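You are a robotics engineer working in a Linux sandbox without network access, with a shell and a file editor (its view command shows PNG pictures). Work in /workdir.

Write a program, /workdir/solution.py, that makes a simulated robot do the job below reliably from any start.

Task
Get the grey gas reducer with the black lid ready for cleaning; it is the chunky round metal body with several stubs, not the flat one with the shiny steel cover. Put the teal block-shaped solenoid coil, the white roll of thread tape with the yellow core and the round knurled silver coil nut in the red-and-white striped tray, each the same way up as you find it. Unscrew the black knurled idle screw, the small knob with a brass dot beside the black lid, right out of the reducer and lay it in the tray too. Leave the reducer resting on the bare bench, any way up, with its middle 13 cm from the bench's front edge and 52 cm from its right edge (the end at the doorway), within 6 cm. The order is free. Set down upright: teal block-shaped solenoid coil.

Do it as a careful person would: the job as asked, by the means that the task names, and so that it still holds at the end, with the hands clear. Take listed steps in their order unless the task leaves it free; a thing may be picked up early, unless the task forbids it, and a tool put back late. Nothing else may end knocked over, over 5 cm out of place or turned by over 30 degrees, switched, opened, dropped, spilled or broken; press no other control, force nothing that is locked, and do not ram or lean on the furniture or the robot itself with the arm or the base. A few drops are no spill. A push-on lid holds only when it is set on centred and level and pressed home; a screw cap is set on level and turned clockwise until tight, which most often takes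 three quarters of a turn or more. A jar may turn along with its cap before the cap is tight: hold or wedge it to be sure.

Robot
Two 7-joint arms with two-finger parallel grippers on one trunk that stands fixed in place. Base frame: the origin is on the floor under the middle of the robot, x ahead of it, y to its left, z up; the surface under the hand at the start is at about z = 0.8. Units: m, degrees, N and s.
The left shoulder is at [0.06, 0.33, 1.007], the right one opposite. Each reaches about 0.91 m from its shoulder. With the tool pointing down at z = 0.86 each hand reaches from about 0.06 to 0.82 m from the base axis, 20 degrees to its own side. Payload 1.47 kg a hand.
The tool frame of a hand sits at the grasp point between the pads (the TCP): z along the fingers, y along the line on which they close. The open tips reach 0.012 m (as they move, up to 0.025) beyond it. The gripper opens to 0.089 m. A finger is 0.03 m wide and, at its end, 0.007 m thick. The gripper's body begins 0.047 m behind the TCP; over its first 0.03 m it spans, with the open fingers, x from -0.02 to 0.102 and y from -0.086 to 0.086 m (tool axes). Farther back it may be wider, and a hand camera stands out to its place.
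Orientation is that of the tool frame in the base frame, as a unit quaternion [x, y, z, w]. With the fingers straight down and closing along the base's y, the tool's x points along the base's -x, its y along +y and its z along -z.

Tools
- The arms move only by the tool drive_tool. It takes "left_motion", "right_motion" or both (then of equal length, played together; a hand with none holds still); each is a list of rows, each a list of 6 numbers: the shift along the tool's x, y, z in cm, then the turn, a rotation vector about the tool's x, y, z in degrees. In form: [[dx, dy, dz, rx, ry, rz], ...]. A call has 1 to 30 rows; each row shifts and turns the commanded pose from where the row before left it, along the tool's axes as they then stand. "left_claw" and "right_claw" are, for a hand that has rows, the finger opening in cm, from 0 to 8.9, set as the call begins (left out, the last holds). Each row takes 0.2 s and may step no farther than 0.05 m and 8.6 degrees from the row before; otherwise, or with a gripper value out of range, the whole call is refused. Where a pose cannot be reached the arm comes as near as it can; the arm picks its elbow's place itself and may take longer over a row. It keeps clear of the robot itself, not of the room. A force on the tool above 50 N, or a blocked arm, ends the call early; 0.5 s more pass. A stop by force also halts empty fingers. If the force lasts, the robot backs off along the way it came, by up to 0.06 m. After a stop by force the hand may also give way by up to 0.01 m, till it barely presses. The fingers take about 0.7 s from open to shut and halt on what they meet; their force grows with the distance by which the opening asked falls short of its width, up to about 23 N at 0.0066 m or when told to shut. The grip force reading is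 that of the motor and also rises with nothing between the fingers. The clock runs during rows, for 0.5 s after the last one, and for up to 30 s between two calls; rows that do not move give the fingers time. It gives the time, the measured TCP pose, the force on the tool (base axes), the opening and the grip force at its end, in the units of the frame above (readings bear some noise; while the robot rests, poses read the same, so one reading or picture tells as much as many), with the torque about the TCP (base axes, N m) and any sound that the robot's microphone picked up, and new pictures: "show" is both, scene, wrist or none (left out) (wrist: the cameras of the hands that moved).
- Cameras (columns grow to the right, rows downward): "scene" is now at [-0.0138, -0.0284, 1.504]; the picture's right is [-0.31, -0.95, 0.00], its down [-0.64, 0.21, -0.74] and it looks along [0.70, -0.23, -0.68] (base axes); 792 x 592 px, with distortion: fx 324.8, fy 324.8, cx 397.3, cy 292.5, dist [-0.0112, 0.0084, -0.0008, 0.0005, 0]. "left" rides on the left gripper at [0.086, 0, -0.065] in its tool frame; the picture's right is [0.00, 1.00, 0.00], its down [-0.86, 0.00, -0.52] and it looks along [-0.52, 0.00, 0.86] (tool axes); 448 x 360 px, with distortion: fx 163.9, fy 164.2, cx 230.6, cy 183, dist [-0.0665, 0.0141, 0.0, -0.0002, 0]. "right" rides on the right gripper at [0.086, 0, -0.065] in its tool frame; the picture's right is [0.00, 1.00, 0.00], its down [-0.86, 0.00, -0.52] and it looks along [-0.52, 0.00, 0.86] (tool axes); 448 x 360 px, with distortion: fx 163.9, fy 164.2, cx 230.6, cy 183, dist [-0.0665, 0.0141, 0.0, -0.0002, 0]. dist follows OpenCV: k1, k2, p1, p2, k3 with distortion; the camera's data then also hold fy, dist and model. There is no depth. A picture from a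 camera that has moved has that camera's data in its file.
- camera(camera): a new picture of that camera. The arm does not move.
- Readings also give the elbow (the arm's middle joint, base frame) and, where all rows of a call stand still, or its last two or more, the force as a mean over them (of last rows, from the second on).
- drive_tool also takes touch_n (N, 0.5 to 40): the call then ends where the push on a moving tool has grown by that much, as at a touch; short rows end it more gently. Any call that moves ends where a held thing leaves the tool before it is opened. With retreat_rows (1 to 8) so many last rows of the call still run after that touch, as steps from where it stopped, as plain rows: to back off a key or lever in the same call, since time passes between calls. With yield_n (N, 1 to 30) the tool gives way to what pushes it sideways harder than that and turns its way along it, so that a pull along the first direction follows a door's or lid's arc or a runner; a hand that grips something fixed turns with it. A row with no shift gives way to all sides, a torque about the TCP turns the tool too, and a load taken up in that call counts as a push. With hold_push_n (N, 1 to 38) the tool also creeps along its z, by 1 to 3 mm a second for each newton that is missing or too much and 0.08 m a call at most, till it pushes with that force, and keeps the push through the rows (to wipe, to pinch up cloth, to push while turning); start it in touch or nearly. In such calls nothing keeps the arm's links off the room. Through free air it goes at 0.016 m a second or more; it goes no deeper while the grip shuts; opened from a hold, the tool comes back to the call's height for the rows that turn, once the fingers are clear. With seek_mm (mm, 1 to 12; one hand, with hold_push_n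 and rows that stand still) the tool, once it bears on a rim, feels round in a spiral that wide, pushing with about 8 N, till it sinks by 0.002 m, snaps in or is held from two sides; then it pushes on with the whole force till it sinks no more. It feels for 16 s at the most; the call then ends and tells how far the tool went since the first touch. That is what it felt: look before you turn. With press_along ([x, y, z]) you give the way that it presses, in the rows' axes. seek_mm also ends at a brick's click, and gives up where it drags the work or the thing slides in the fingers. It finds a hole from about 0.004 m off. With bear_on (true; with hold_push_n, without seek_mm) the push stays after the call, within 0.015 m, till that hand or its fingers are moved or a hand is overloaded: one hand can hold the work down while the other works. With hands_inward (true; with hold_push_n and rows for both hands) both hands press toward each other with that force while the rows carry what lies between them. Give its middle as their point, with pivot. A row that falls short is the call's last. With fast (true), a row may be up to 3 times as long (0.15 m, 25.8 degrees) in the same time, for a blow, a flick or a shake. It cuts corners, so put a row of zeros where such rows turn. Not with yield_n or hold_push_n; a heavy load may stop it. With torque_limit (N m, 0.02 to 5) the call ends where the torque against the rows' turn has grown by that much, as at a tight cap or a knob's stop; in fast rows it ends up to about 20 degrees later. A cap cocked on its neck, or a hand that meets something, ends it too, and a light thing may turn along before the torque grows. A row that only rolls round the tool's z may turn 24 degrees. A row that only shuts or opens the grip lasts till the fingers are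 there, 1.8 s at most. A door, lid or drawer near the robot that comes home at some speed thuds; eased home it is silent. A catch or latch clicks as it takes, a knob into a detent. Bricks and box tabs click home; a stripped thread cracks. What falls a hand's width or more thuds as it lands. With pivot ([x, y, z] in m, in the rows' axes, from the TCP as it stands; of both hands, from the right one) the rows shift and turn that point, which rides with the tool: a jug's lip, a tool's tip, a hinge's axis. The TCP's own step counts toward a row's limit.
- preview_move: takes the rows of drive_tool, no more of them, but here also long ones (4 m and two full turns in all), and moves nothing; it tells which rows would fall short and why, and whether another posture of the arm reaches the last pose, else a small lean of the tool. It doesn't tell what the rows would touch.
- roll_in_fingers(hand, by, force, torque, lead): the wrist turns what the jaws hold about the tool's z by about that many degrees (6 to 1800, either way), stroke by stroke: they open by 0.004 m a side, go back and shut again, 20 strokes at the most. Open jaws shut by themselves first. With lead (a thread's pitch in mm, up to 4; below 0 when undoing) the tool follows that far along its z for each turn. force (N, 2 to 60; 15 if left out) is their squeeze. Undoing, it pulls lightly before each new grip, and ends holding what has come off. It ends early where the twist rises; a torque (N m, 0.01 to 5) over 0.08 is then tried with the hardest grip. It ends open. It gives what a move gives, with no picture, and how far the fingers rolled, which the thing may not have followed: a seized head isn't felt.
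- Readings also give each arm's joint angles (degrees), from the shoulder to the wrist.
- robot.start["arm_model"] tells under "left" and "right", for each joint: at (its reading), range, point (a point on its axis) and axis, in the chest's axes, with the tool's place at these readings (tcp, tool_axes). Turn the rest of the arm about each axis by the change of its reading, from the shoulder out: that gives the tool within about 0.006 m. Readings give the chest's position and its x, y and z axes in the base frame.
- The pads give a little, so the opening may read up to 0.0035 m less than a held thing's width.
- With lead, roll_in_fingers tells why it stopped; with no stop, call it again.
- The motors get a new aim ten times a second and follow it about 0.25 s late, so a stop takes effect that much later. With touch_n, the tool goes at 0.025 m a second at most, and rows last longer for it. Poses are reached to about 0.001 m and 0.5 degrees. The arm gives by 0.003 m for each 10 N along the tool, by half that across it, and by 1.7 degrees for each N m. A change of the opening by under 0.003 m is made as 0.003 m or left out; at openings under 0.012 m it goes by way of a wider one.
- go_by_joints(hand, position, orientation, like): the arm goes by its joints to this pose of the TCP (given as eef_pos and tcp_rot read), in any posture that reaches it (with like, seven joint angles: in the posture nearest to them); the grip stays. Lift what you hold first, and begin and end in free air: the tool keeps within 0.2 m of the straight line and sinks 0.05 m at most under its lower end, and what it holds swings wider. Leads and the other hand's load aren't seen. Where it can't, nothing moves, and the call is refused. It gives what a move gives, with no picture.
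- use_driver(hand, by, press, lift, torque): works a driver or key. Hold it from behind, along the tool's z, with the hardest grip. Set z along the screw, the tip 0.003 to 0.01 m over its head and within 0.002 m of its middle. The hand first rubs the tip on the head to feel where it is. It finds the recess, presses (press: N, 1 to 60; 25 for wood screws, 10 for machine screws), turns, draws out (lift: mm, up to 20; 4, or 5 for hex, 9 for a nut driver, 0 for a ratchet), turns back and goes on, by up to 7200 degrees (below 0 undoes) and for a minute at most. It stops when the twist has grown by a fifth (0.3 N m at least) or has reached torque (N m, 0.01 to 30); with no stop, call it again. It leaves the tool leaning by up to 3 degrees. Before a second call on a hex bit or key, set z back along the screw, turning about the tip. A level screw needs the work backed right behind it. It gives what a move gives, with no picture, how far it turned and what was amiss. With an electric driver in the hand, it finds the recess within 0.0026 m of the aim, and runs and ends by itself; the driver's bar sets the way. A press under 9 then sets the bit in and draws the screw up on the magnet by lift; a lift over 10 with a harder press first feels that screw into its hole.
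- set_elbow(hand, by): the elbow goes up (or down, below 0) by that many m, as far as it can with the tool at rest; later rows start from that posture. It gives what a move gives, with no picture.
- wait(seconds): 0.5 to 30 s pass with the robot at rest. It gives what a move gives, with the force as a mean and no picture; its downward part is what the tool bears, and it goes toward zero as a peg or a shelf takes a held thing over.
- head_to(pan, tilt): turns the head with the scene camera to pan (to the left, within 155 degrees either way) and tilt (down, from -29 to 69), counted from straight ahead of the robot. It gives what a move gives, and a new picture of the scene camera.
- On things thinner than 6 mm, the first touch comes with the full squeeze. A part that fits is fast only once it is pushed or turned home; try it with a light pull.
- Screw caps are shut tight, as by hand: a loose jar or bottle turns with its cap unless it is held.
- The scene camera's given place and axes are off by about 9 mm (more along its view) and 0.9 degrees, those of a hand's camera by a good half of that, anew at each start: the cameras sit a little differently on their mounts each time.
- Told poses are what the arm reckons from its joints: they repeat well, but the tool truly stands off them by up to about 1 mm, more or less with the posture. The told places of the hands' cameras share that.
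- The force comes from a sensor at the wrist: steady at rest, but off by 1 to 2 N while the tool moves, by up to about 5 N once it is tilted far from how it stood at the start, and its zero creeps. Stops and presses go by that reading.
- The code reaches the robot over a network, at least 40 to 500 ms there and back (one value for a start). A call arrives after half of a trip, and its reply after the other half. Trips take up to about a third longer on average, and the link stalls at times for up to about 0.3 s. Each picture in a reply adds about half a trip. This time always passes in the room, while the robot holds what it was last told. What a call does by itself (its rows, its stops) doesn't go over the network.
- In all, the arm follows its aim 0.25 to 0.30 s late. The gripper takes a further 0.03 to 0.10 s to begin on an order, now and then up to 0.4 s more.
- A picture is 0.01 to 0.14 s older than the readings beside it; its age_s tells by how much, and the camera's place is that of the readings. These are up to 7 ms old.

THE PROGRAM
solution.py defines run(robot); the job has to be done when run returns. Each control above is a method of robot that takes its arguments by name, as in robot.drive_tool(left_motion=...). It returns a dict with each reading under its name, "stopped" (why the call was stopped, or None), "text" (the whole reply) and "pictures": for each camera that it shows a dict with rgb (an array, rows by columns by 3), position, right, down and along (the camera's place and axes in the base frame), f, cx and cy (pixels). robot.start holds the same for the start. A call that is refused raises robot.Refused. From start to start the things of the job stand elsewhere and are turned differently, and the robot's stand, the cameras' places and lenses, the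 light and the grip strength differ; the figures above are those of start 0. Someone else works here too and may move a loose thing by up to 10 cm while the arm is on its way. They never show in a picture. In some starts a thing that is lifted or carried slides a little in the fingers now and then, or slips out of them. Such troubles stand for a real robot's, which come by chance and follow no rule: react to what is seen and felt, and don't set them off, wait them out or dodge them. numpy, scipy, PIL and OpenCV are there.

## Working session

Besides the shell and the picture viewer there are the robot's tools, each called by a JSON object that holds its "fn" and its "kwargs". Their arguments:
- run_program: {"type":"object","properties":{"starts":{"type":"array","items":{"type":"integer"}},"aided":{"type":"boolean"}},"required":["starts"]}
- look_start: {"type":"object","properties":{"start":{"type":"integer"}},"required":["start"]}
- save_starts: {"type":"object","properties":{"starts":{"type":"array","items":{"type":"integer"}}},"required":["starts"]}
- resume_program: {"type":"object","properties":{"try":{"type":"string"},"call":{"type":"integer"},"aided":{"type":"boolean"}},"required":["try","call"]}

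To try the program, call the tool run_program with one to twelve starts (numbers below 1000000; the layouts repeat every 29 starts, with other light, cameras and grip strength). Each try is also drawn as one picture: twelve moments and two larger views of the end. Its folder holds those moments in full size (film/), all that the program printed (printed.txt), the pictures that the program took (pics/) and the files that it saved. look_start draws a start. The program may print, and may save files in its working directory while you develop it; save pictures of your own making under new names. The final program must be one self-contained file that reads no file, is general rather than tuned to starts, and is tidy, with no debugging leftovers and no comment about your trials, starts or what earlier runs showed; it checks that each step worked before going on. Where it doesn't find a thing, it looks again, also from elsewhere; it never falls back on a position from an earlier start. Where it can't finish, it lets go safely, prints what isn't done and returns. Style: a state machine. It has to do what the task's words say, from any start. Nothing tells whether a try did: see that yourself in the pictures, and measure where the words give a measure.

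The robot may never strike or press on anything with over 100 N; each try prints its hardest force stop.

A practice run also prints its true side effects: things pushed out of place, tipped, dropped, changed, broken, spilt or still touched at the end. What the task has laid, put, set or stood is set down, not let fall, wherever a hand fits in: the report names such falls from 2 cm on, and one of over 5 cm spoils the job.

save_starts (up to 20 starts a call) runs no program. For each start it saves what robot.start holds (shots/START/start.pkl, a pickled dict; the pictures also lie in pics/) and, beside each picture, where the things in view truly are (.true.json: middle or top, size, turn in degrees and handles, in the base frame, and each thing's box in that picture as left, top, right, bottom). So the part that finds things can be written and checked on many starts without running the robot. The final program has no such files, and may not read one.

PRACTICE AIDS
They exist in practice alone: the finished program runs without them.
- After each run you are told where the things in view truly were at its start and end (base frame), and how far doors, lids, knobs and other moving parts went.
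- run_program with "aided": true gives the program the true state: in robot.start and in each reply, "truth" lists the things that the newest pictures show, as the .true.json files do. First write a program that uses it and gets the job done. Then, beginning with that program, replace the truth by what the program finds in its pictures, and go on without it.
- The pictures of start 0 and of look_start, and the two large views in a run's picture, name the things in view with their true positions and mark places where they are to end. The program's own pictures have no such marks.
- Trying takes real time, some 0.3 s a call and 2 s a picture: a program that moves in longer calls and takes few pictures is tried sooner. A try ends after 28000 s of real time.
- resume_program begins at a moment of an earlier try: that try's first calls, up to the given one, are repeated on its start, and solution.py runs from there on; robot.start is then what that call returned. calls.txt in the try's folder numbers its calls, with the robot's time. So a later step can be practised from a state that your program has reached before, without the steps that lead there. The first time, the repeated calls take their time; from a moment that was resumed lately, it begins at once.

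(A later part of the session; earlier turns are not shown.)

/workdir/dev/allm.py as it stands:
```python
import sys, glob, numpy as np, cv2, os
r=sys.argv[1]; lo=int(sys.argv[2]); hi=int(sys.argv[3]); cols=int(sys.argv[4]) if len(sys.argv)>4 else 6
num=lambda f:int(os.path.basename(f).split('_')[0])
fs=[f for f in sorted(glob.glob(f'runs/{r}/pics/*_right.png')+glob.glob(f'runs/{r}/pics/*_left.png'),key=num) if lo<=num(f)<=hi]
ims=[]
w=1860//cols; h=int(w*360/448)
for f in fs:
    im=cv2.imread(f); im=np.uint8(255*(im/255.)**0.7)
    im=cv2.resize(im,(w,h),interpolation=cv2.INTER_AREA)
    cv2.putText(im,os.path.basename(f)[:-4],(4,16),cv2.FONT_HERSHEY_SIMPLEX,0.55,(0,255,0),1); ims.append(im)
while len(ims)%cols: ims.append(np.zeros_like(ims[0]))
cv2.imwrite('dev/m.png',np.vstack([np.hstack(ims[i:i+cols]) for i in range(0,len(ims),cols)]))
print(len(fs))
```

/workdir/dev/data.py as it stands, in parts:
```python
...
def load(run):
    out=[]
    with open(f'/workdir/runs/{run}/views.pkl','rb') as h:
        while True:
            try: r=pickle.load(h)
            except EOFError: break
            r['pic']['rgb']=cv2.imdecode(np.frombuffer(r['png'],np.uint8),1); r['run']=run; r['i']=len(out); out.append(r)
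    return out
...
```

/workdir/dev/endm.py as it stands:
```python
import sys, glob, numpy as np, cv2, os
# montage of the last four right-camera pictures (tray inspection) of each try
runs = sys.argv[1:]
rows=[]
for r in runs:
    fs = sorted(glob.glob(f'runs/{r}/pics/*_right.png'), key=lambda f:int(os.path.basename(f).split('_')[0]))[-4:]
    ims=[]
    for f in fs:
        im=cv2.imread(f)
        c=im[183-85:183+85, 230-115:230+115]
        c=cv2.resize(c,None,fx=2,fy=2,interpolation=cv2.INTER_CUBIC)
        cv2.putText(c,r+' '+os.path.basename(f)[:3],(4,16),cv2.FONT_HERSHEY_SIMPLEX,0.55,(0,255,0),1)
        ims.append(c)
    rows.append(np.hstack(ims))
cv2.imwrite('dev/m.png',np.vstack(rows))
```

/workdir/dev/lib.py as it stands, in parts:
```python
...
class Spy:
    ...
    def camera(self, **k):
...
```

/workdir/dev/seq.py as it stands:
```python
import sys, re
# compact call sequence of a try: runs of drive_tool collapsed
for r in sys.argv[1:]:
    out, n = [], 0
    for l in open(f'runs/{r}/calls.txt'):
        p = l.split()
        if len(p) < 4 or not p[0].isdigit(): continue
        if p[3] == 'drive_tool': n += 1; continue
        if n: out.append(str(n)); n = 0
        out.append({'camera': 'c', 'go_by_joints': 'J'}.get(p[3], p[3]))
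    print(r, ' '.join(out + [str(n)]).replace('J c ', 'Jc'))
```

```bash
cd /workdir && for g in "1 146 147 148 149" "2 150 151 152 153" "3 154 155 156 157"; do set -- $g; python3 dev/endm.py 066_start$2 066_start$3 066_start$4 066_start$5 && cp dev/m.png dev/m$1.png; done; cat runs/066_start*/printed.txt; python3 dev/seq.py $(for s in $(seq 146 157); do echo 066_start$s; done) | cut -c1-400
```

```text
066_start146 J JcJcJcJcJcJcJcJcJcJc1 c 1 c 5 c 3 c 2 c 1 c 4 c 3 c 1 c 1 c 4 c 3 c 2 c 1 c 1 c 2 c 177 c 1 c 1 c 2 c 36 c 3 c 1 c 1 c 1 c 1 c 17 c 1 c 1 c 1 c 2 c 1 c 1 c 1 c 1
066_start147 J JcJcJcJcJcJcJcJcJcJc2 c 1 c 4 c 3 c 2 c 1 c 4 c 3 c 1 c 1 c 4 c 3 c 2 c 1 c 1 c 2 c 177 c 1 c 1 c 2 c 30 c 3 c 1 c 1 c 1 c 1 c 13 c 1 J 1 c 1 c 1 c 1 c 1 c 1 c 15 c 1 c 1 J 2 c 1 c 2 c 1 J 1 c 1 c 1 c 1
066_start148 J JcJcJcJcJcJcJcJcJcJc1 c 1 c 4 c 3 c 2 c 1 c 4 c 3 c 1 c 1 c 4 c 3 c 2 c 1 c 1 c 2 c 177 c 1 c 1 c 2 c 35 c 3 c 1 c 1 c 1 c 1 c 17 c 1 c 1 J 2 c 1 c 2 c 1 c 1 c 1 c 1 J 1
066_start149 J JcJcJcJcJcJcJcJcJcJc2 c 1 c 3 c 1 c 1 c 1 c 2 c 1 c 5 c 3 c 1 c 1 c 7 c 1 c 1 c 1 c 1 c 1 c 4 c 3 c 1 c 1 c 1 c 2 c 177 c 1 c 1 c 2 c 39 c 1 c 1 c 1 c 1 c 1 c 4 c 3 c 1 c 1 c 1 c 1 c 18 c 2 c 1 c 4 c 3 c 1 c 1 c 1 c 2 c 1 J 1 c 1 c 1 c 1
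066_start150 J JcJcJcJcJcJcJcJcJcJc2 c 1 c 4 c 3 c 2 c 1 c 4 c 3 c 1 c 1 c 7 c 1 c 1 c 1 c 1 c 1 c 4 c 3 c 1 c 1 c 1 c 2 c 177 c 1 c 1 c 2 c 36 c 3 c 1 c 1 c 1 c 1 c 15 c 1 J 1 c 1 c 1 J 1 c 1 c 1 c 1 c 11 c 1 c 1 J 1 c 1 c 1 J 1 c 1 c 1 c 1 c 1
066_start151 J JcJcJcJcJcJcJcJcJcJc1 c 1 c 4 c 3 c 1 c 1 c 4 c 3 c 1 c 1 c 4 c 3 c 2 c 1 c 1 c 2 c 177 c 1 c 1 c 2 c 35 c 3 c 1 c 1 c 1 c 1 c 14 c 1 J 1 c 1 c 1 J 1 c 1 c 1 c 1 c 11 J 1 c 1 c 1 c 1 c 1 c 1 c 1 c 14 c 2 J 1 c 1 c 1 c 2 c 1 c 1 c 1 c 1
066_start152 J JcJcJcJcJcJcJcJcJcJc1 c 1 c 4 c 3 c 1 c 1 c 4 c 3 c 1 c 1 c 7 c 1 c 1 c 1 c 1 c 1 c 4 c 3 c 1 c 1 c 1 c 2 c 177 c 1 c 1 c 2 c 35 c 3 c 1 c 1 c 1 c 1 c 11 c 1 c 1 c 1 c 1 c 1 c 1 c 16 c 1 c 1 J 2 c 1 c 2 c 1 J 1 c 1 c 1 c 1
066_start153 J JcJcJcJcJcJcJcJcJcJc1 c 1 c 4 c 3 c 2 c 1 c 4 c 3 c 1 c 1 c 4 c 3 c 2 c 1 c 1 c 2 c 177 c 1 c 1 c 2 c 36 c 3 c 1 c 1 c 1 c 1 c 17 c 1 c 1 J 2 c 1 c 2 c 1 J 1 c 1 c 1 c 1
066_start154 J JcJcJcJcJcJcJcJcJcJc2 c 1 c 4 c 3 c 2 c 1 c 4 c 3 c 1 c 1 c 4 c 3 c 2 c 1 c 1 c 2 c 177 c 1 c 1 c 2 c 35 c 3 c 1 c 1 c 1 c 1 c 17 c 1 c 1 J 2 c 1 c 2 c 1 c 1 c 1 c 1
066_start155 J JcJcJcJcJcJcJcJcJcJc1 c 1 c 4 c 3 c 2 c 1 c 4 c 3 c 1 c 1 c 4 c 3 c 2 c 1 c 1 c 2 c 177 c 1 c 1 c 2 c 30 c 3 c 1 c 1 c 1 c 1 c 17 c 1 c 1 c 1 c 2 c 1 c 1 c 1 c 1
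066_start156 J JcJcJcJcJcJcJcJcJcJc2 c 1 c 4 c 3 c 2 c 1 c 4 c 3 c 1 c 1 c 4 c 3 c 2 c 1 c 1 c 2 c 177 c 1 c 1 c 2 c 35 c 3 c 1 c 1 c 1 c 1 c 17 c 1 c 1 J 2 c 1 c 2 c 1 J 1 c 1 c 1 c 1
066_start157 J JcJcJcJcJcJcJcJcJcJc1 c 1 c 4 c 3 c 2 c 1 c 7 c 1 c 1 c 1 c 1 c 1 c 4 c 3 c 1 c 1 c 5 c 3 c 2 c 1 c 1 c 2 c 177 c 1 c 1 c 2 c 35 c 3 c 1 c 1 c 1 c 1 c 17 c 1 c 1 J 2 c 1 c 2 c 1 J 1 c 1 c 1 c 1
```

View /workdir/dev/m1.png

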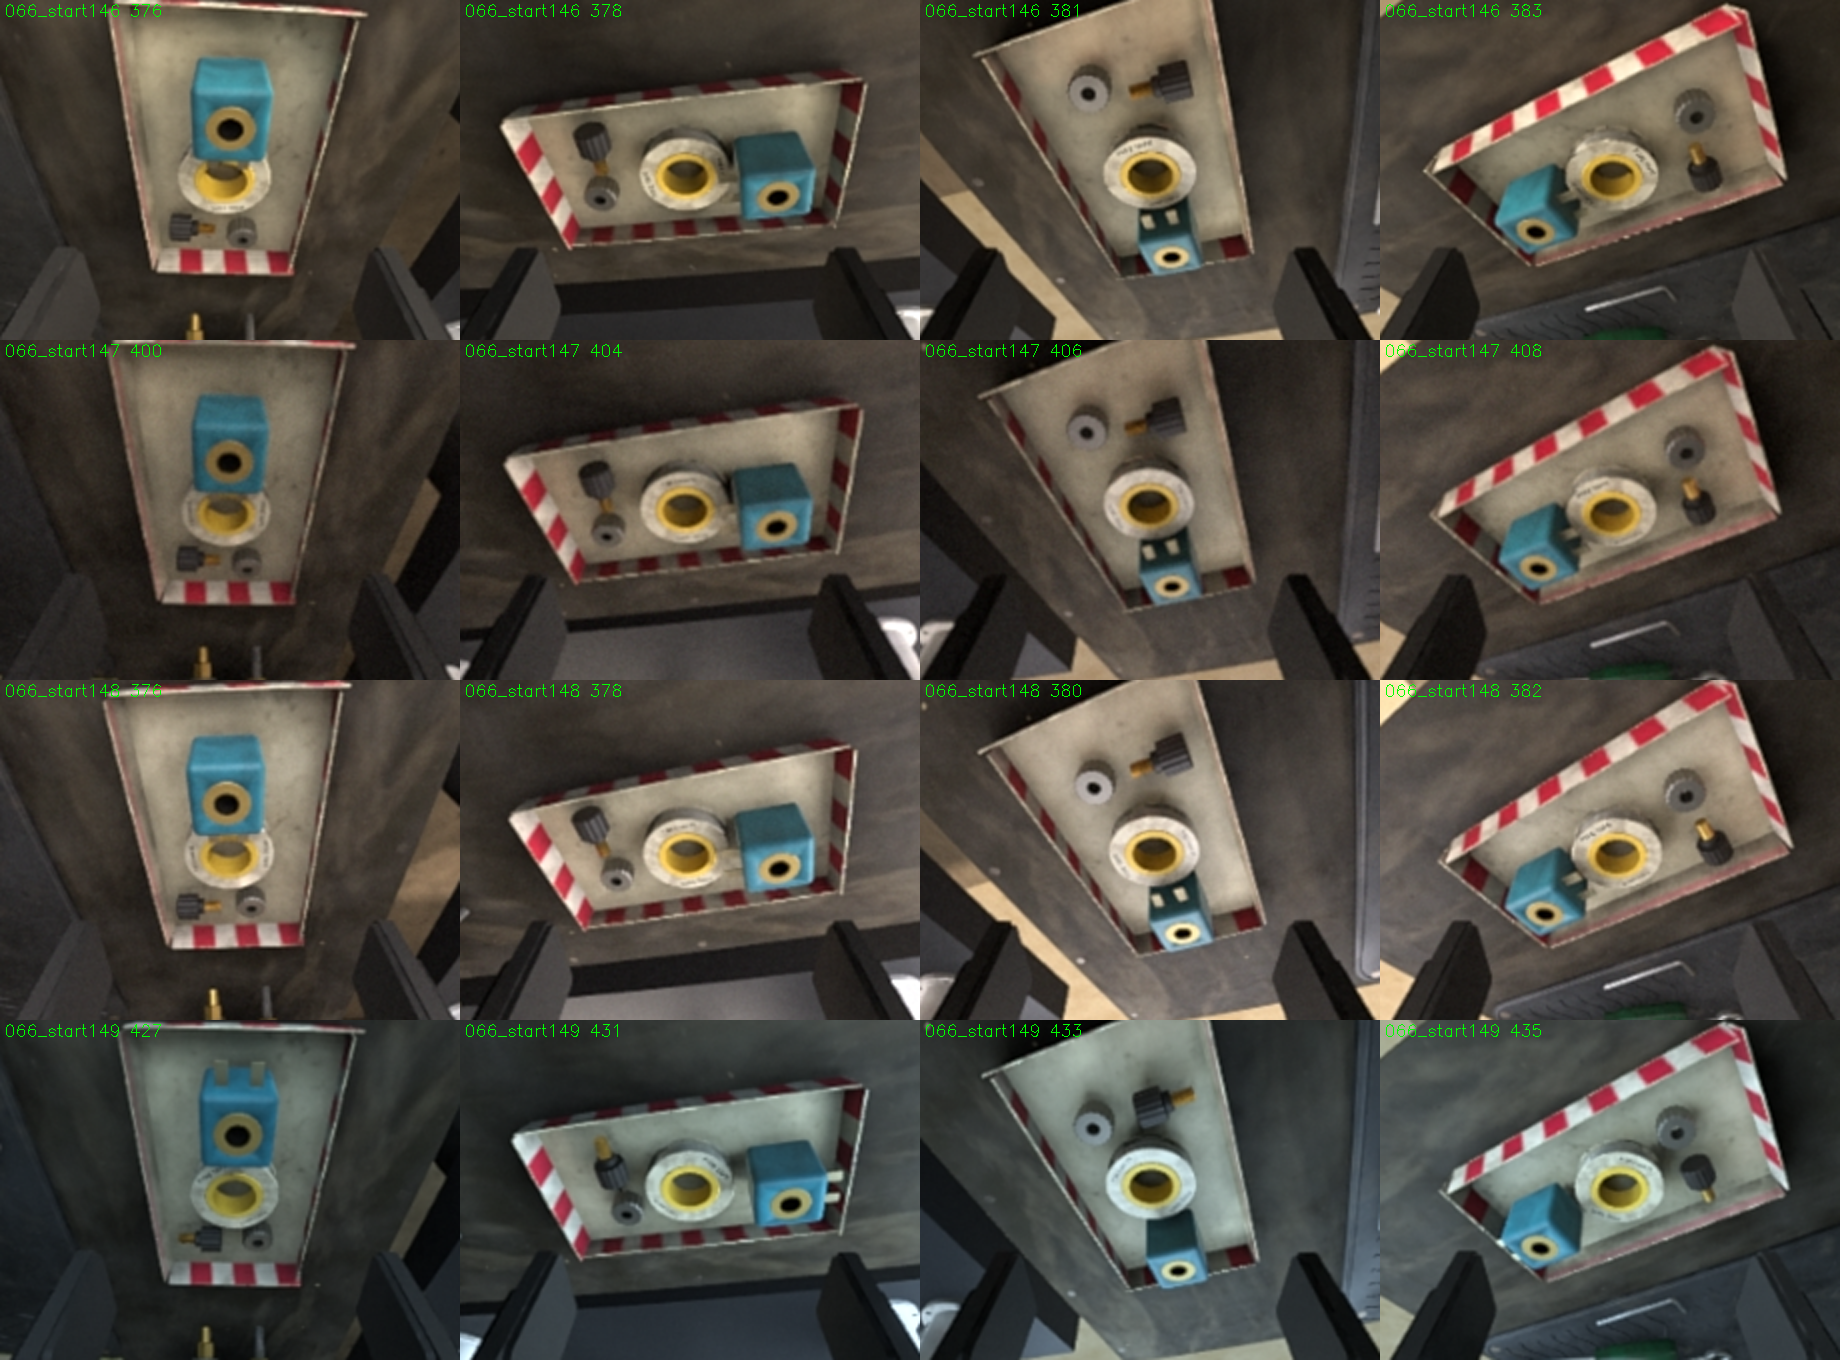

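View /workdir/dev/m2.png

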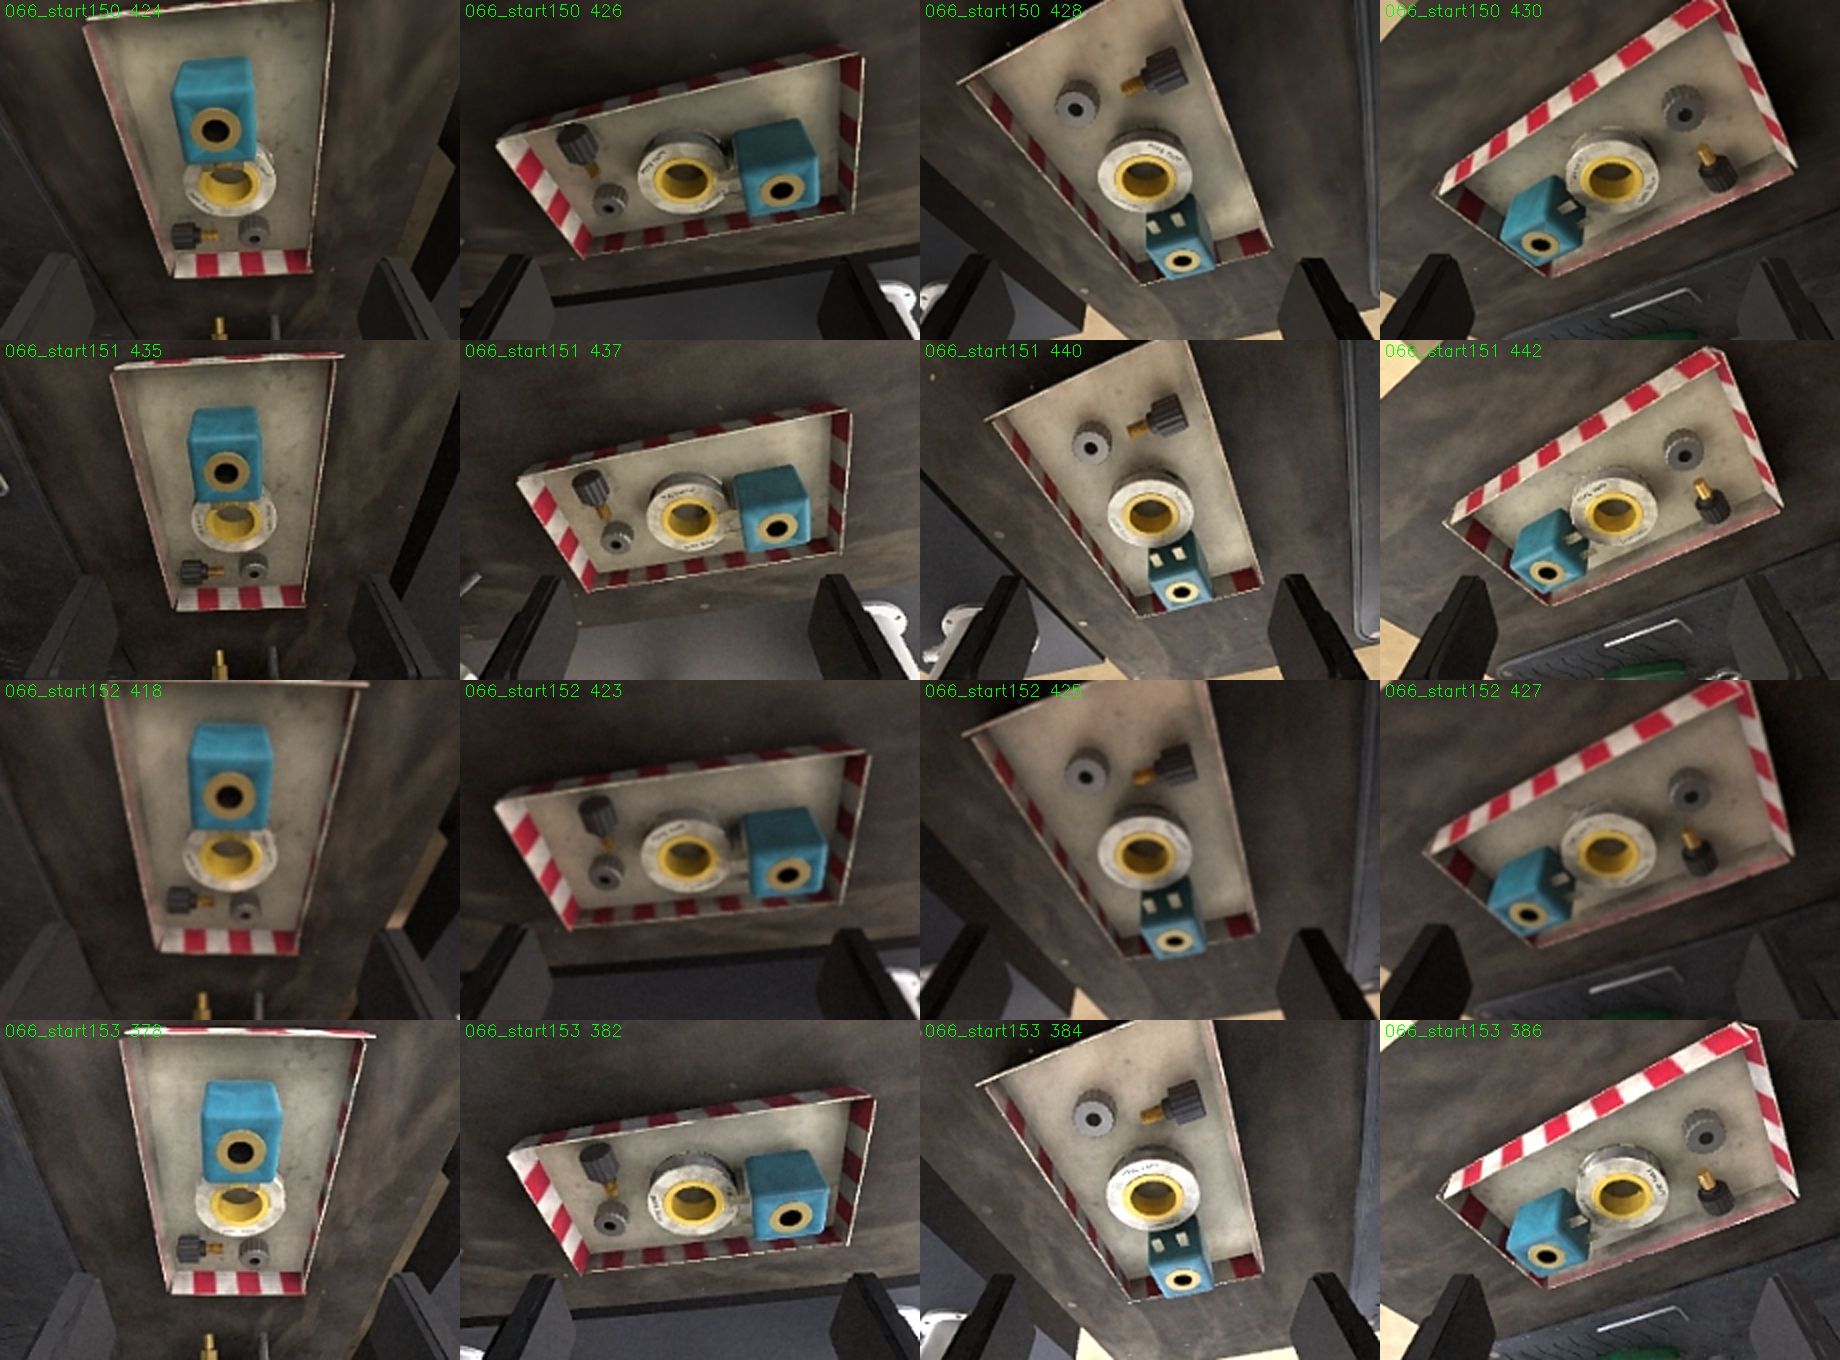

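View /workdir/dev/m3.png

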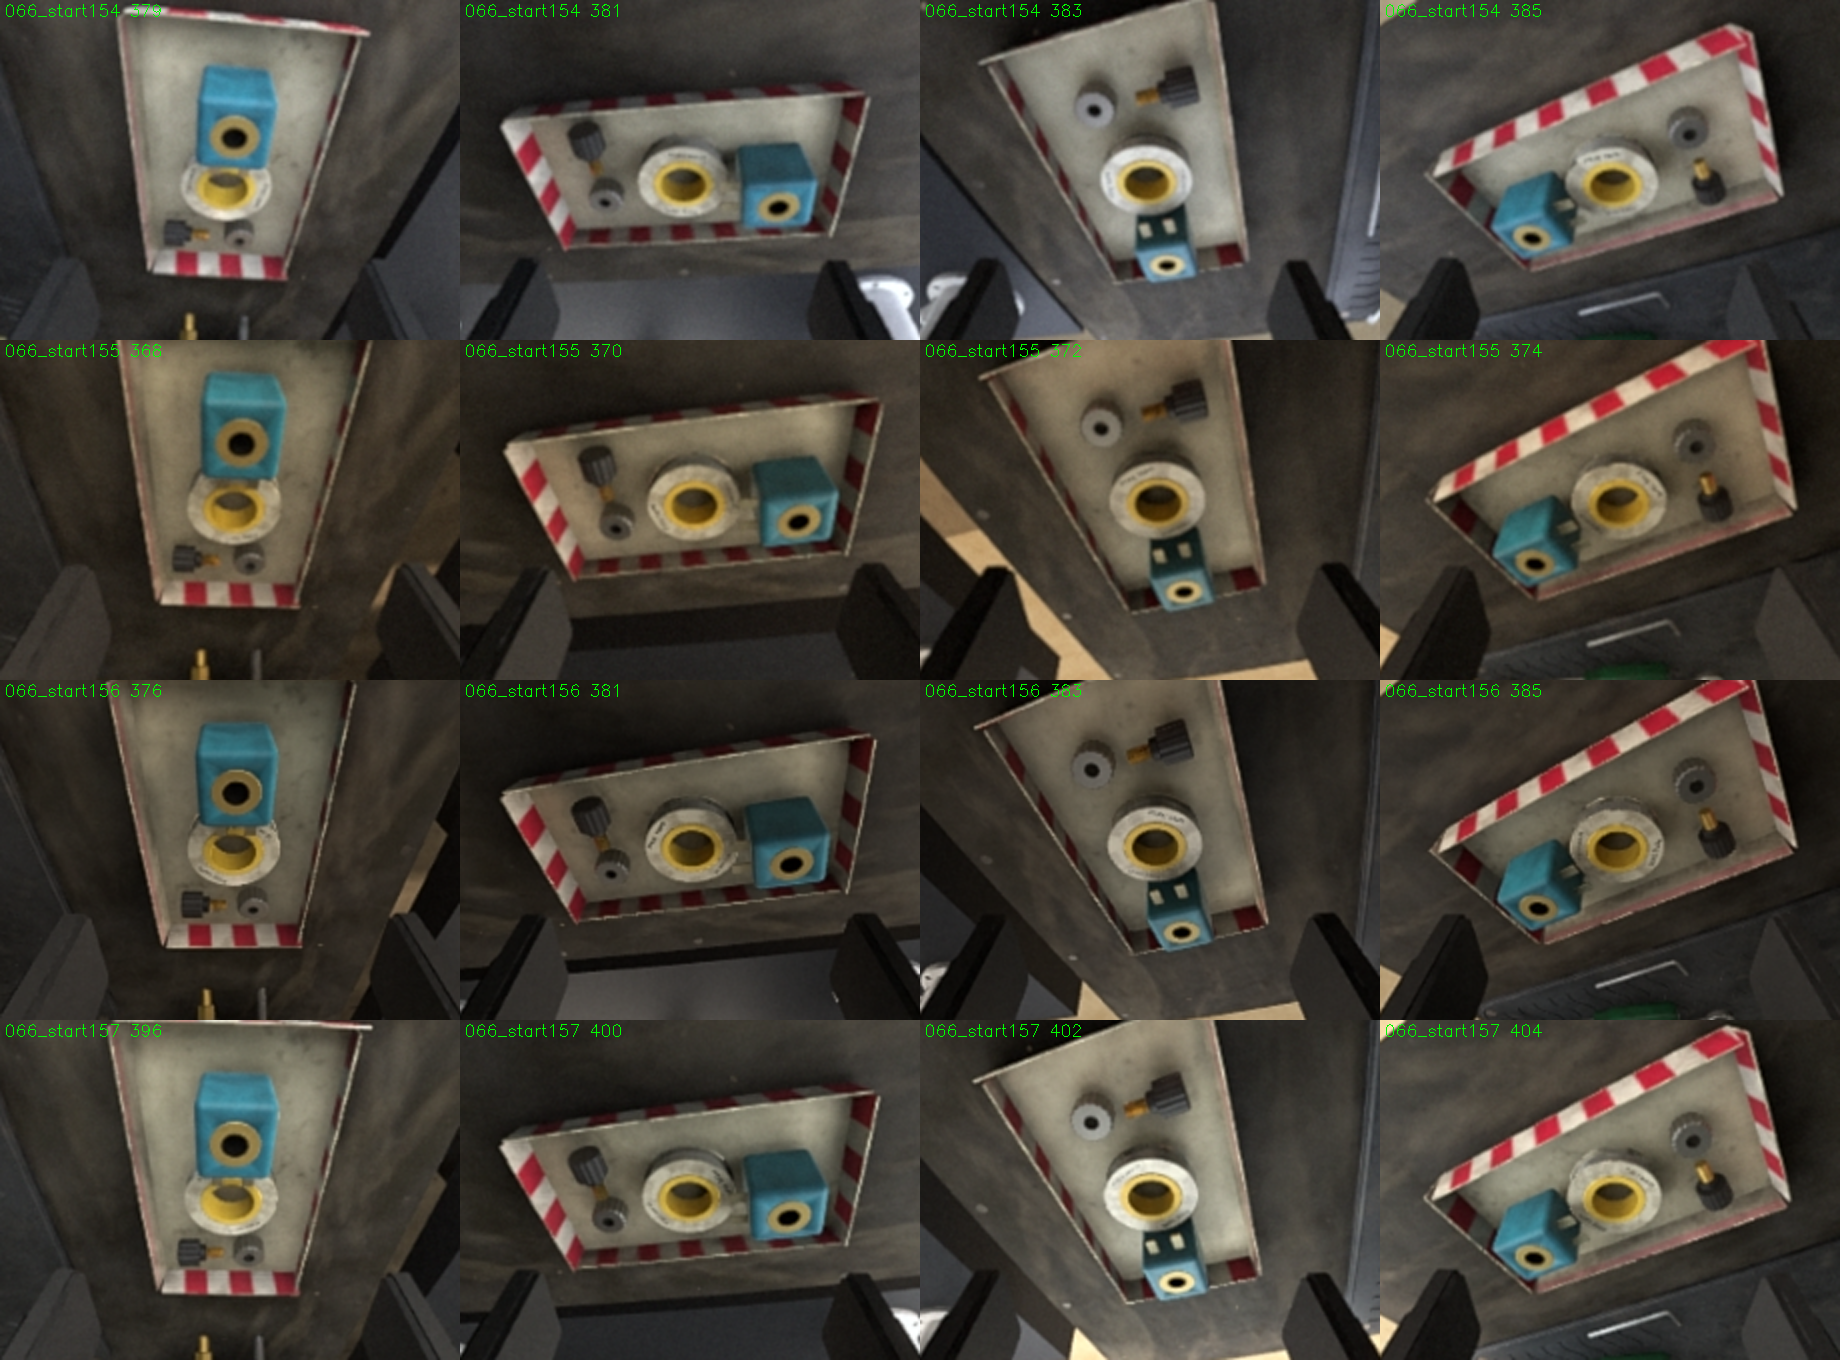

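```bash
cd /workdir && python3 dev/allm.py 066_start149 24 420 8; cp dev/m.png dev/m1.png; python3 dev/allm.py 066_start151 320 433 7; cp dev/m.png dev/m2.png; python3 - <<'E'
import json,glob
f=sorted(glob.glob('/workdir/shots/*/pics/*right*.true.json'))[:1] or sorted(glob.glob('/workdir/**/*.true.json',recursive=True))[:1]
print(f); d=json.load(open(f[0])); print(json.dumps(d)[:1500])
E
```

```text
47
24
['/workdir/shots/0/pics/000_right.true.json']
{"time_s": 0.0, "things": [{"name": "teal solenoid coil", "centre": [0.595, -0.002, 0.825], "size": [0.036, 0.051, 0.04], "yaw": -125.0, "tilt": 0, "foot_top_z": [0.805, 0.844], "box": [264, 188, 282, 207]}, {"name": "striped card tray", "top": [0.41, -0.07, 0.802], "size": [0.17, 0.09], "yaw": -90.0}, {"name": "thread tape spool", "centre": [0.575, 0.105, 0.813], "size": [0.056, 0.053, 0.016], "yaw": -152.0, "tilt": 0, "foot_top_z": [0.805, 0.821], "box": [296, 181, 315, 198]}, {"name": "knurled coil nut", "centre": [0.655, -0.06, 0.811], "size": [0.022, 0.019, 0.013], "yaw": -90.0, "tilt": 0, "foot_top_z": [0.805, 0.818], "box": [250, 204, 257, 212]}, {"name": "black-lidded gas reducer", "centre": [0.733, 0.082, 0.857], "size": [0.171, 0.127, 0.188], "yaw": 168.0, "tilt": 61, "foot_top_z": [0.756, 0.959], "box": [271, 214, 325, 260]}, {"name": "bench front strip", "top": [0.41, 0.28, 0.8], "size": [1.16, 0.25], "yaw": -90.0}, {"name": "striped card tray", "centre": [0.41, -0.07, 0.81], "size": [0.188, 0.108, 0.021], "yaw": -90.0, "tilt": 0, "foot_top_z": [0.8, 0.821], "box": [221, 118, 296, 160]}, {"name": "black knurled idle screw", "centre": [0.657, 0.069, 0.912], "size": [0.019, 0.018, 0.032], "yaw": 168.0, "tilt": 61, "foot_top_z": [0.896, 0.928]}, {"name": "hex key", "centre": [0.575, -0.131, 0.807], "size": [0.087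, 0.028, 0.004], "yaw": -88.0, "tilt": 0, "foot_top_z": [0.805, 0.809], "box": [221, 185, 248, 192]}]}
```

View /workdir/dev/m1.png

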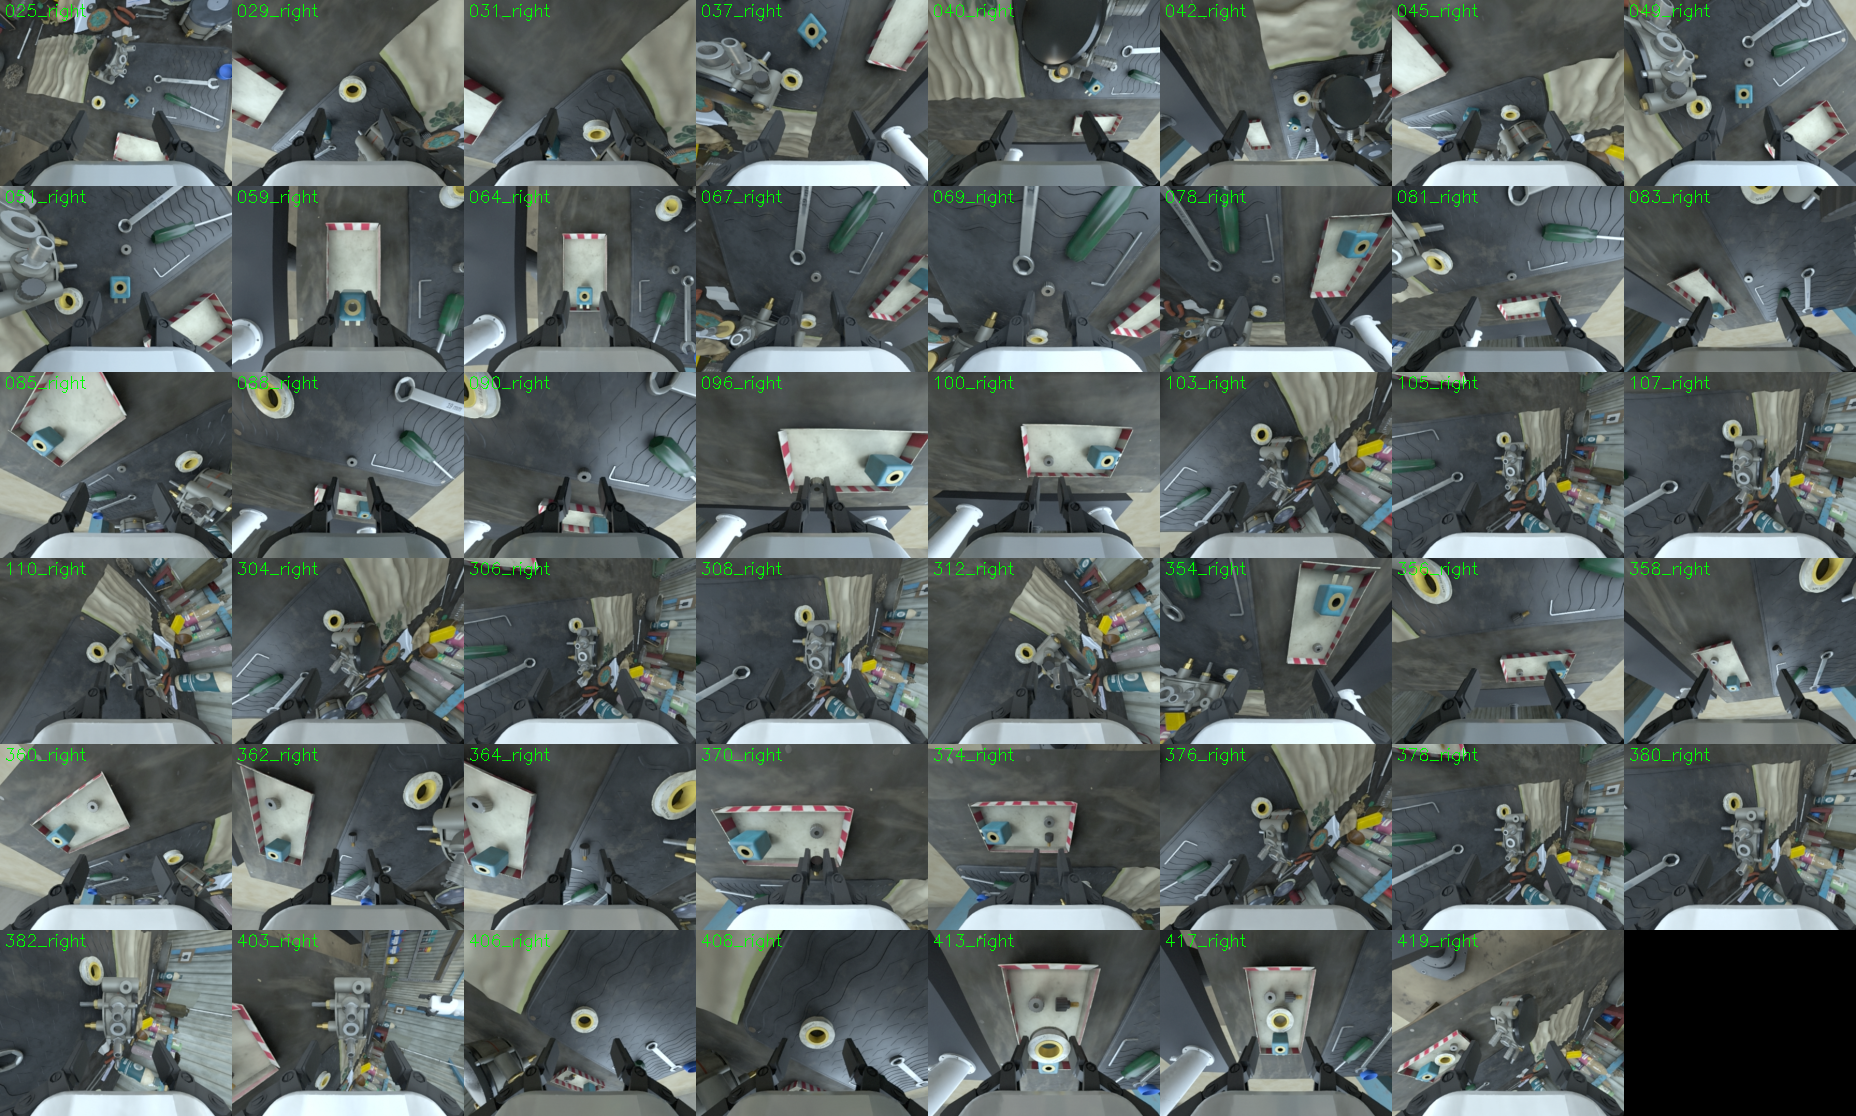

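View /workdir/dev/m2.png

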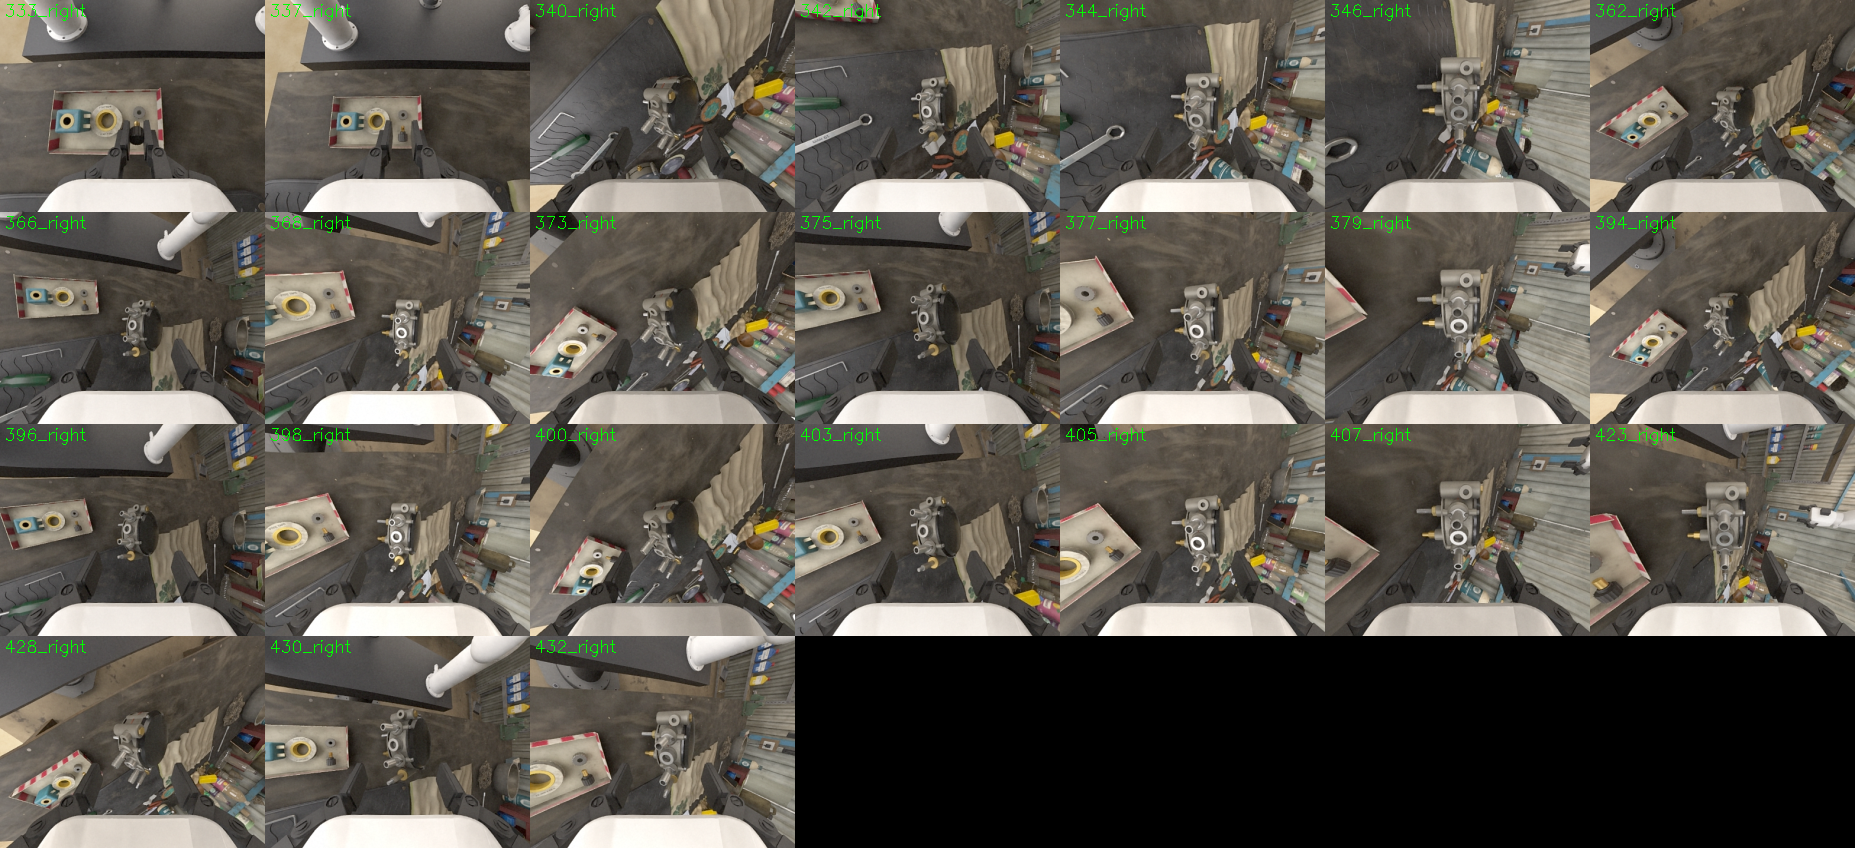

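```bash
cd /workdir && cmp solution.py old/final_065.py && cmp solution.py runs/066_start157/solution.py && echo same; for r in 065_start141 065_start143 066_start149 066_start150 066_start152 065_start134 066_start157; do echo "$r: $(grep camera runs/$r/calls.txt | awk '$1<135{printf "%s ",$1}') ... last $(grep camera runs/$r/calls.txt | tail -1)"; done
cat > solution.py <<'E'
def run(robot):
    truth = robot.camera(camera="right").get("truth") or robot.start.get("truth")
    things = truth["things"] if isinstance(truth, dict) and "things" in truth else truth
    for thing in things:
        if "tilt" in thing:
            print(thing["name"], thing.get("centre"), "tilt", thing["tilt"])
E
```

```text
same
065_start141: 3 5 7 9 11 13 15 17 19 21 23 25 33 35 37 39 41 43 48 52 54 56 61 65 67 69 74 78 81 83 85 88  ... last 384 751.7 s camera
065_start143: 3 5 7 9 11 13 15 17 19 21 23 25 30 34 36 38 46 48 50 52 55 57 62 66 68 70 78 80 82 84 86 88 93 97 100 102 104 107  ... last 408 770.6 s camera
066_start149: 3 5 7 9 11 13 15 17 19 21 24 26 30 32 34 36 39 41 47 51 53 55 63 65 67 69 71 73 78 82 84 86 88 91  ... last 393 819.3 s camera
066_start150: 3 5 7 9 11 13 15 17 19 21 24 26 31 35 38 40 45 49 51 53 61 63 65 67 69 71 76 80 82 84 86 89  ... last 385 760.9 s camera
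066_start152: 3 5 7 9 11 13 15 17 19 21 23 25 30 34 36 38 43 47 49 51 59 61 63 65 67 69 74 78 80 82 84 87  ... last 381 776.7 s camera
065_start134: 3 5 7 9 11 13 15 17 19 21 24 26 31 35 38 40 48 50 52 54 56 58 66 69 71 78 82 84 86 91 95 98 100 102 105  ... last 375 790.5 s camera
066_start157: 3 5 7 9 11 13 15 17 19 21 23 25 30 34 37 39 47 49 51 53 55 57 62 66 68 70 76 80 83 85 87 90  ... last 361 669.6 s camera
```

{"fn": "resume_program", "kwargs": {"try": "065_start143", "call": 97, "aided": true}}

```text
start 143: the program ran to its end; ended at 200 s after 1 calls; force stops 0; side effects: none; picture: runs/067_start143/film.png
truly, at the start (base frame, m): teal solenoid coil middle [0.595, -0.052, 0.825], turned -125.0 degrees; striped card tray top [0.41, -0.12, 0.802], turned -90.0 degrees; thread tape spool middle [0.569, 0.125, 0.813], turned 106.0 degrees; knurled coil nut middle [0.655, -0.11, 0.811], turned -90.0 degrees; black-lidded gas reducer middle [0.733, 0.032, 0.857], turned 168.0 degrees; bench front strip top [0.41, 0.23, 0.8], turned -90.0 degrees; black knurled idle screw middle [0.657, 0.019, 0.912], turned 168.0 degrees; striped card tray middle [0.41, -0.12, 0.81], turned -90.0 degrees; hex key middle [0.575, -0.181, 0.807], turned -88.0 degrees
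truly, at the end (base frame, m): teal solenoid coil middle [0.413, -0.17, 0.824], turned -180.0 degrees; striped card tray top [0.41, -0.12, 0.802], turned -90.0 degrees; thread tape spool middle [0.413, -0.118, 0.812], turned 104.0 degrees; knurled coil nut middle [0.399, -0.063, 0.81], turned -151.0 degrees; black-lidded gas reducer middle [0.733, 0.032, 0.857], turned 168.0 degrees; bench front strip top [0.41, 0.23, 0.8], turned -90.0 degrees; striped card tray middle [0.41, -0.12, 0.81], turned -90.0 degrees; hex key middle [0.575, -0.181, 0.807], turned -88.0 degrees; black knurled idle screw middle [0.657, 0.019, 0.912], turned 168.0 degrees; green screwdriver middle [0.612, -0.266, 0.817], turned -107.0 degrees; cotton waste wad middle [0.622, 0.708, 0.82]; 19 mm spanner middle [0.705, -0.238, 0.809], turned -87.0 degrees
teal solenoid coil [0.413, -0.17, 0.824] tilt 0
thread tape spool [0.413, -0.118, 0.812] tilt 0
knurled coil nut [0.399, -0.063, 0.81] tilt 0
black-lidded gas reducer [0.733, 0.032, 0.857] tilt 61
striped card tray [0.41, -0.12, 0.81] tilt 0
hex key [0.575, -0.181, 0.807] tilt 0
black knurled idle screw [0.657, 0.019, 0.912] tilt 61
green screwdriver [0.612, -0.266, 0.817] tilt 30
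19 mm spanner [0.705, -0.238, 0.809] tilt 0
```

{"fn": "resume_program", "kwargs": {"try": "066_start149", "call": 82, "aided": true}}

```text
start 149: the program ran to its end; ended at 222 s after 1 calls; force stops 0; side effects: none; picture: runs/068_start149/film.png
truly, at the start (base frame, m): teal solenoid coil middle [0.595, -0.052, 0.825], turned -125.0 degrees; striped card tray top [0.41, -0.12, 0.802], turned -90.0 degrees; thread tape spool middle [0.567, 0.086, 0.813], turned 172.0 degrees; knurled coil nut middle [0.655, -0.11, 0.811], turned -90.0 degrees; black-lidded gas reducer middle [0.733, 0.032, 0.857], turned 168.0 degrees; bench front strip top [0.41, 0.23, 0.8], turned -90.0 degrees; striped card tray middle [0.41, -0.12, 0.81], turned -90.0 degrees; hex key middle [0.575, -0.181, 0.807], turned -88.0 degrees; black knurled idle screw middle [0.657, 0.019, 0.912], turned 168.0 degrees; green screwdriver middle [0.612, -0.266, 0.817], turned -107.0 degrees
truly, at the end (base frame, m): teal solenoid coil middle [0.412, -0.18, 0.824], turned 0.0 degrees; striped card tray top [0.41, -0.12, 0.802], turned -90.0 degrees; thread tape spool middle [0.638, 0.055, 0.813], turned 167.0 degrees; knurled coil nut middle [0.394, -0.07, 0.81], turned 0.0 degrees; black-lidded gas reducer middle [0.733, 0.032, 0.857], turned 168.0 degrees; bench front strip top [0.41, 0.23, 0.8], turned -90.0 degrees; striped card tray middle [0.41, -0.12, 0.81], turned -90.0 degrees; hex key middle [0.575, -0.181, 0.807], turned -88.0 degrees; black knurled idle screw middle [0.657, 0.019, 0.912], turned 168.0 degrees; green screwdriver middle [0.612, -0.266, 0.817], turned -107.0 degrees; cotton waste wad middle [0.622, 0.708, 0.82]; 19 mm spanner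 middle [0.705, -0.238, 0.809], turned -87.0 degrees
teal solenoid coil [0.412, -0.18, 0.824] tilt 0
thread tape spool [0.638, 0.055, 0.813] tilt 0
knurled coil nut [0.394, -0.07, 0.81] tilt 0
black-lidded gas reducer [0.733, 0.032, 0.857] tilt 61
striped card tray [0.41, -0.12, 0.81] tilt 0
hex key [0.575, -0.181, 0.807] tilt 0
black knurled idle screw [0.657, 0.019, 0.912] tilt 61
green screwdriver [0.612, -0.266, 0.817] tilt 30
19 mm spanner [0.705, -0.238, 0.809] tilt 0
```

{"fn": "resume_program", "kwargs": {"try": "066_start150", "call": 80, "aided": true}}

```text
start 150: the program ran to its end; ended at 174 s after 1 calls; force stops 0; side effects: none; picture: runs/069_start150/film.png
truly, at the start (base frame, m): teal solenoid coil middle [0.595, -0.102, 0.825], turned -125.0 degrees; striped card tray top [0.41, -0.17, 0.802], turned -90.0 degrees; thread tape spool middle [0.571, 0.049, 0.813], turned -84.0 degrees; knurled coil nut middle [0.655, -0.16, 0.811], turned -90.0 degrees; black-lidded gas reducer middle [0.733, -0.018, 0.857], turned 168.0 degrees; bench front strip top [0.41, 0.18, 0.8], turned -90.0 degrees; black knurled idle screw middle [0.657, -0.031, 0.912], turned 168.0 degrees; striped card tray middle [0.41, -0.17, 0.81], turned -90.0 degrees; hex key middle [0.575, -0.231, 0.807], turned -88.0 degrees
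truly, at the end (base frame, m): teal solenoid coil middle [0.413, -0.215, 0.824], turned 180.0 degrees; striped card tray top [0.41, -0.17, 0.802], turned -90.0 degrees; thread tape spool middle [0.412, -0.168, 0.812], turned -55.0 degrees; knurled coil nut middle [0.399, -0.112, 0.81], turned 14.0 degrees; black-lidded gas reducer middle [0.733, -0.018, 0.857], turned 168.0 degrees; bench front strip top [0.41, 0.18, 0.8], turned -90.0 degrees; striped card tray middle [0.41, -0.17, 0.81], turned -90.0 degrees; hex key middle [0.575, -0.231, 0.807], turned -88.0 degrees; black knurled idle screw middle [0.657, -0.031, 0.912], turned 168.0 degrees; green screwdriver middle [0.612, -0.316, 0.817], turned -107.0 degrees; cotton waste wad middle [0.622, 0.658, 0.82]; 19 mm spanner middle [0.705, -0.288, 0.809], turned -87.0 degrees
teal solenoid coil [0.413, -0.215, 0.824] tilt 0
thread tape spool [0.412, -0.168, 0.812] tilt 0
knurled coil nut [0.399, -0.112, 0.81] tilt 0
black-lidded gas reducer [0.733, -0.018, 0.857] tilt 61
striped card tray [0.41, -0.17, 0.81] tilt 0
hex key [0.575, -0.231, 0.807] tilt 0
black knurled idle screw [0.657, -0.031, 0.912] tilt 61
green screwdriver [0.612, -0.316, 0.817] tilt 30
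19 mm spanner [0.705, -0.288, 0.809] tilt 0
```

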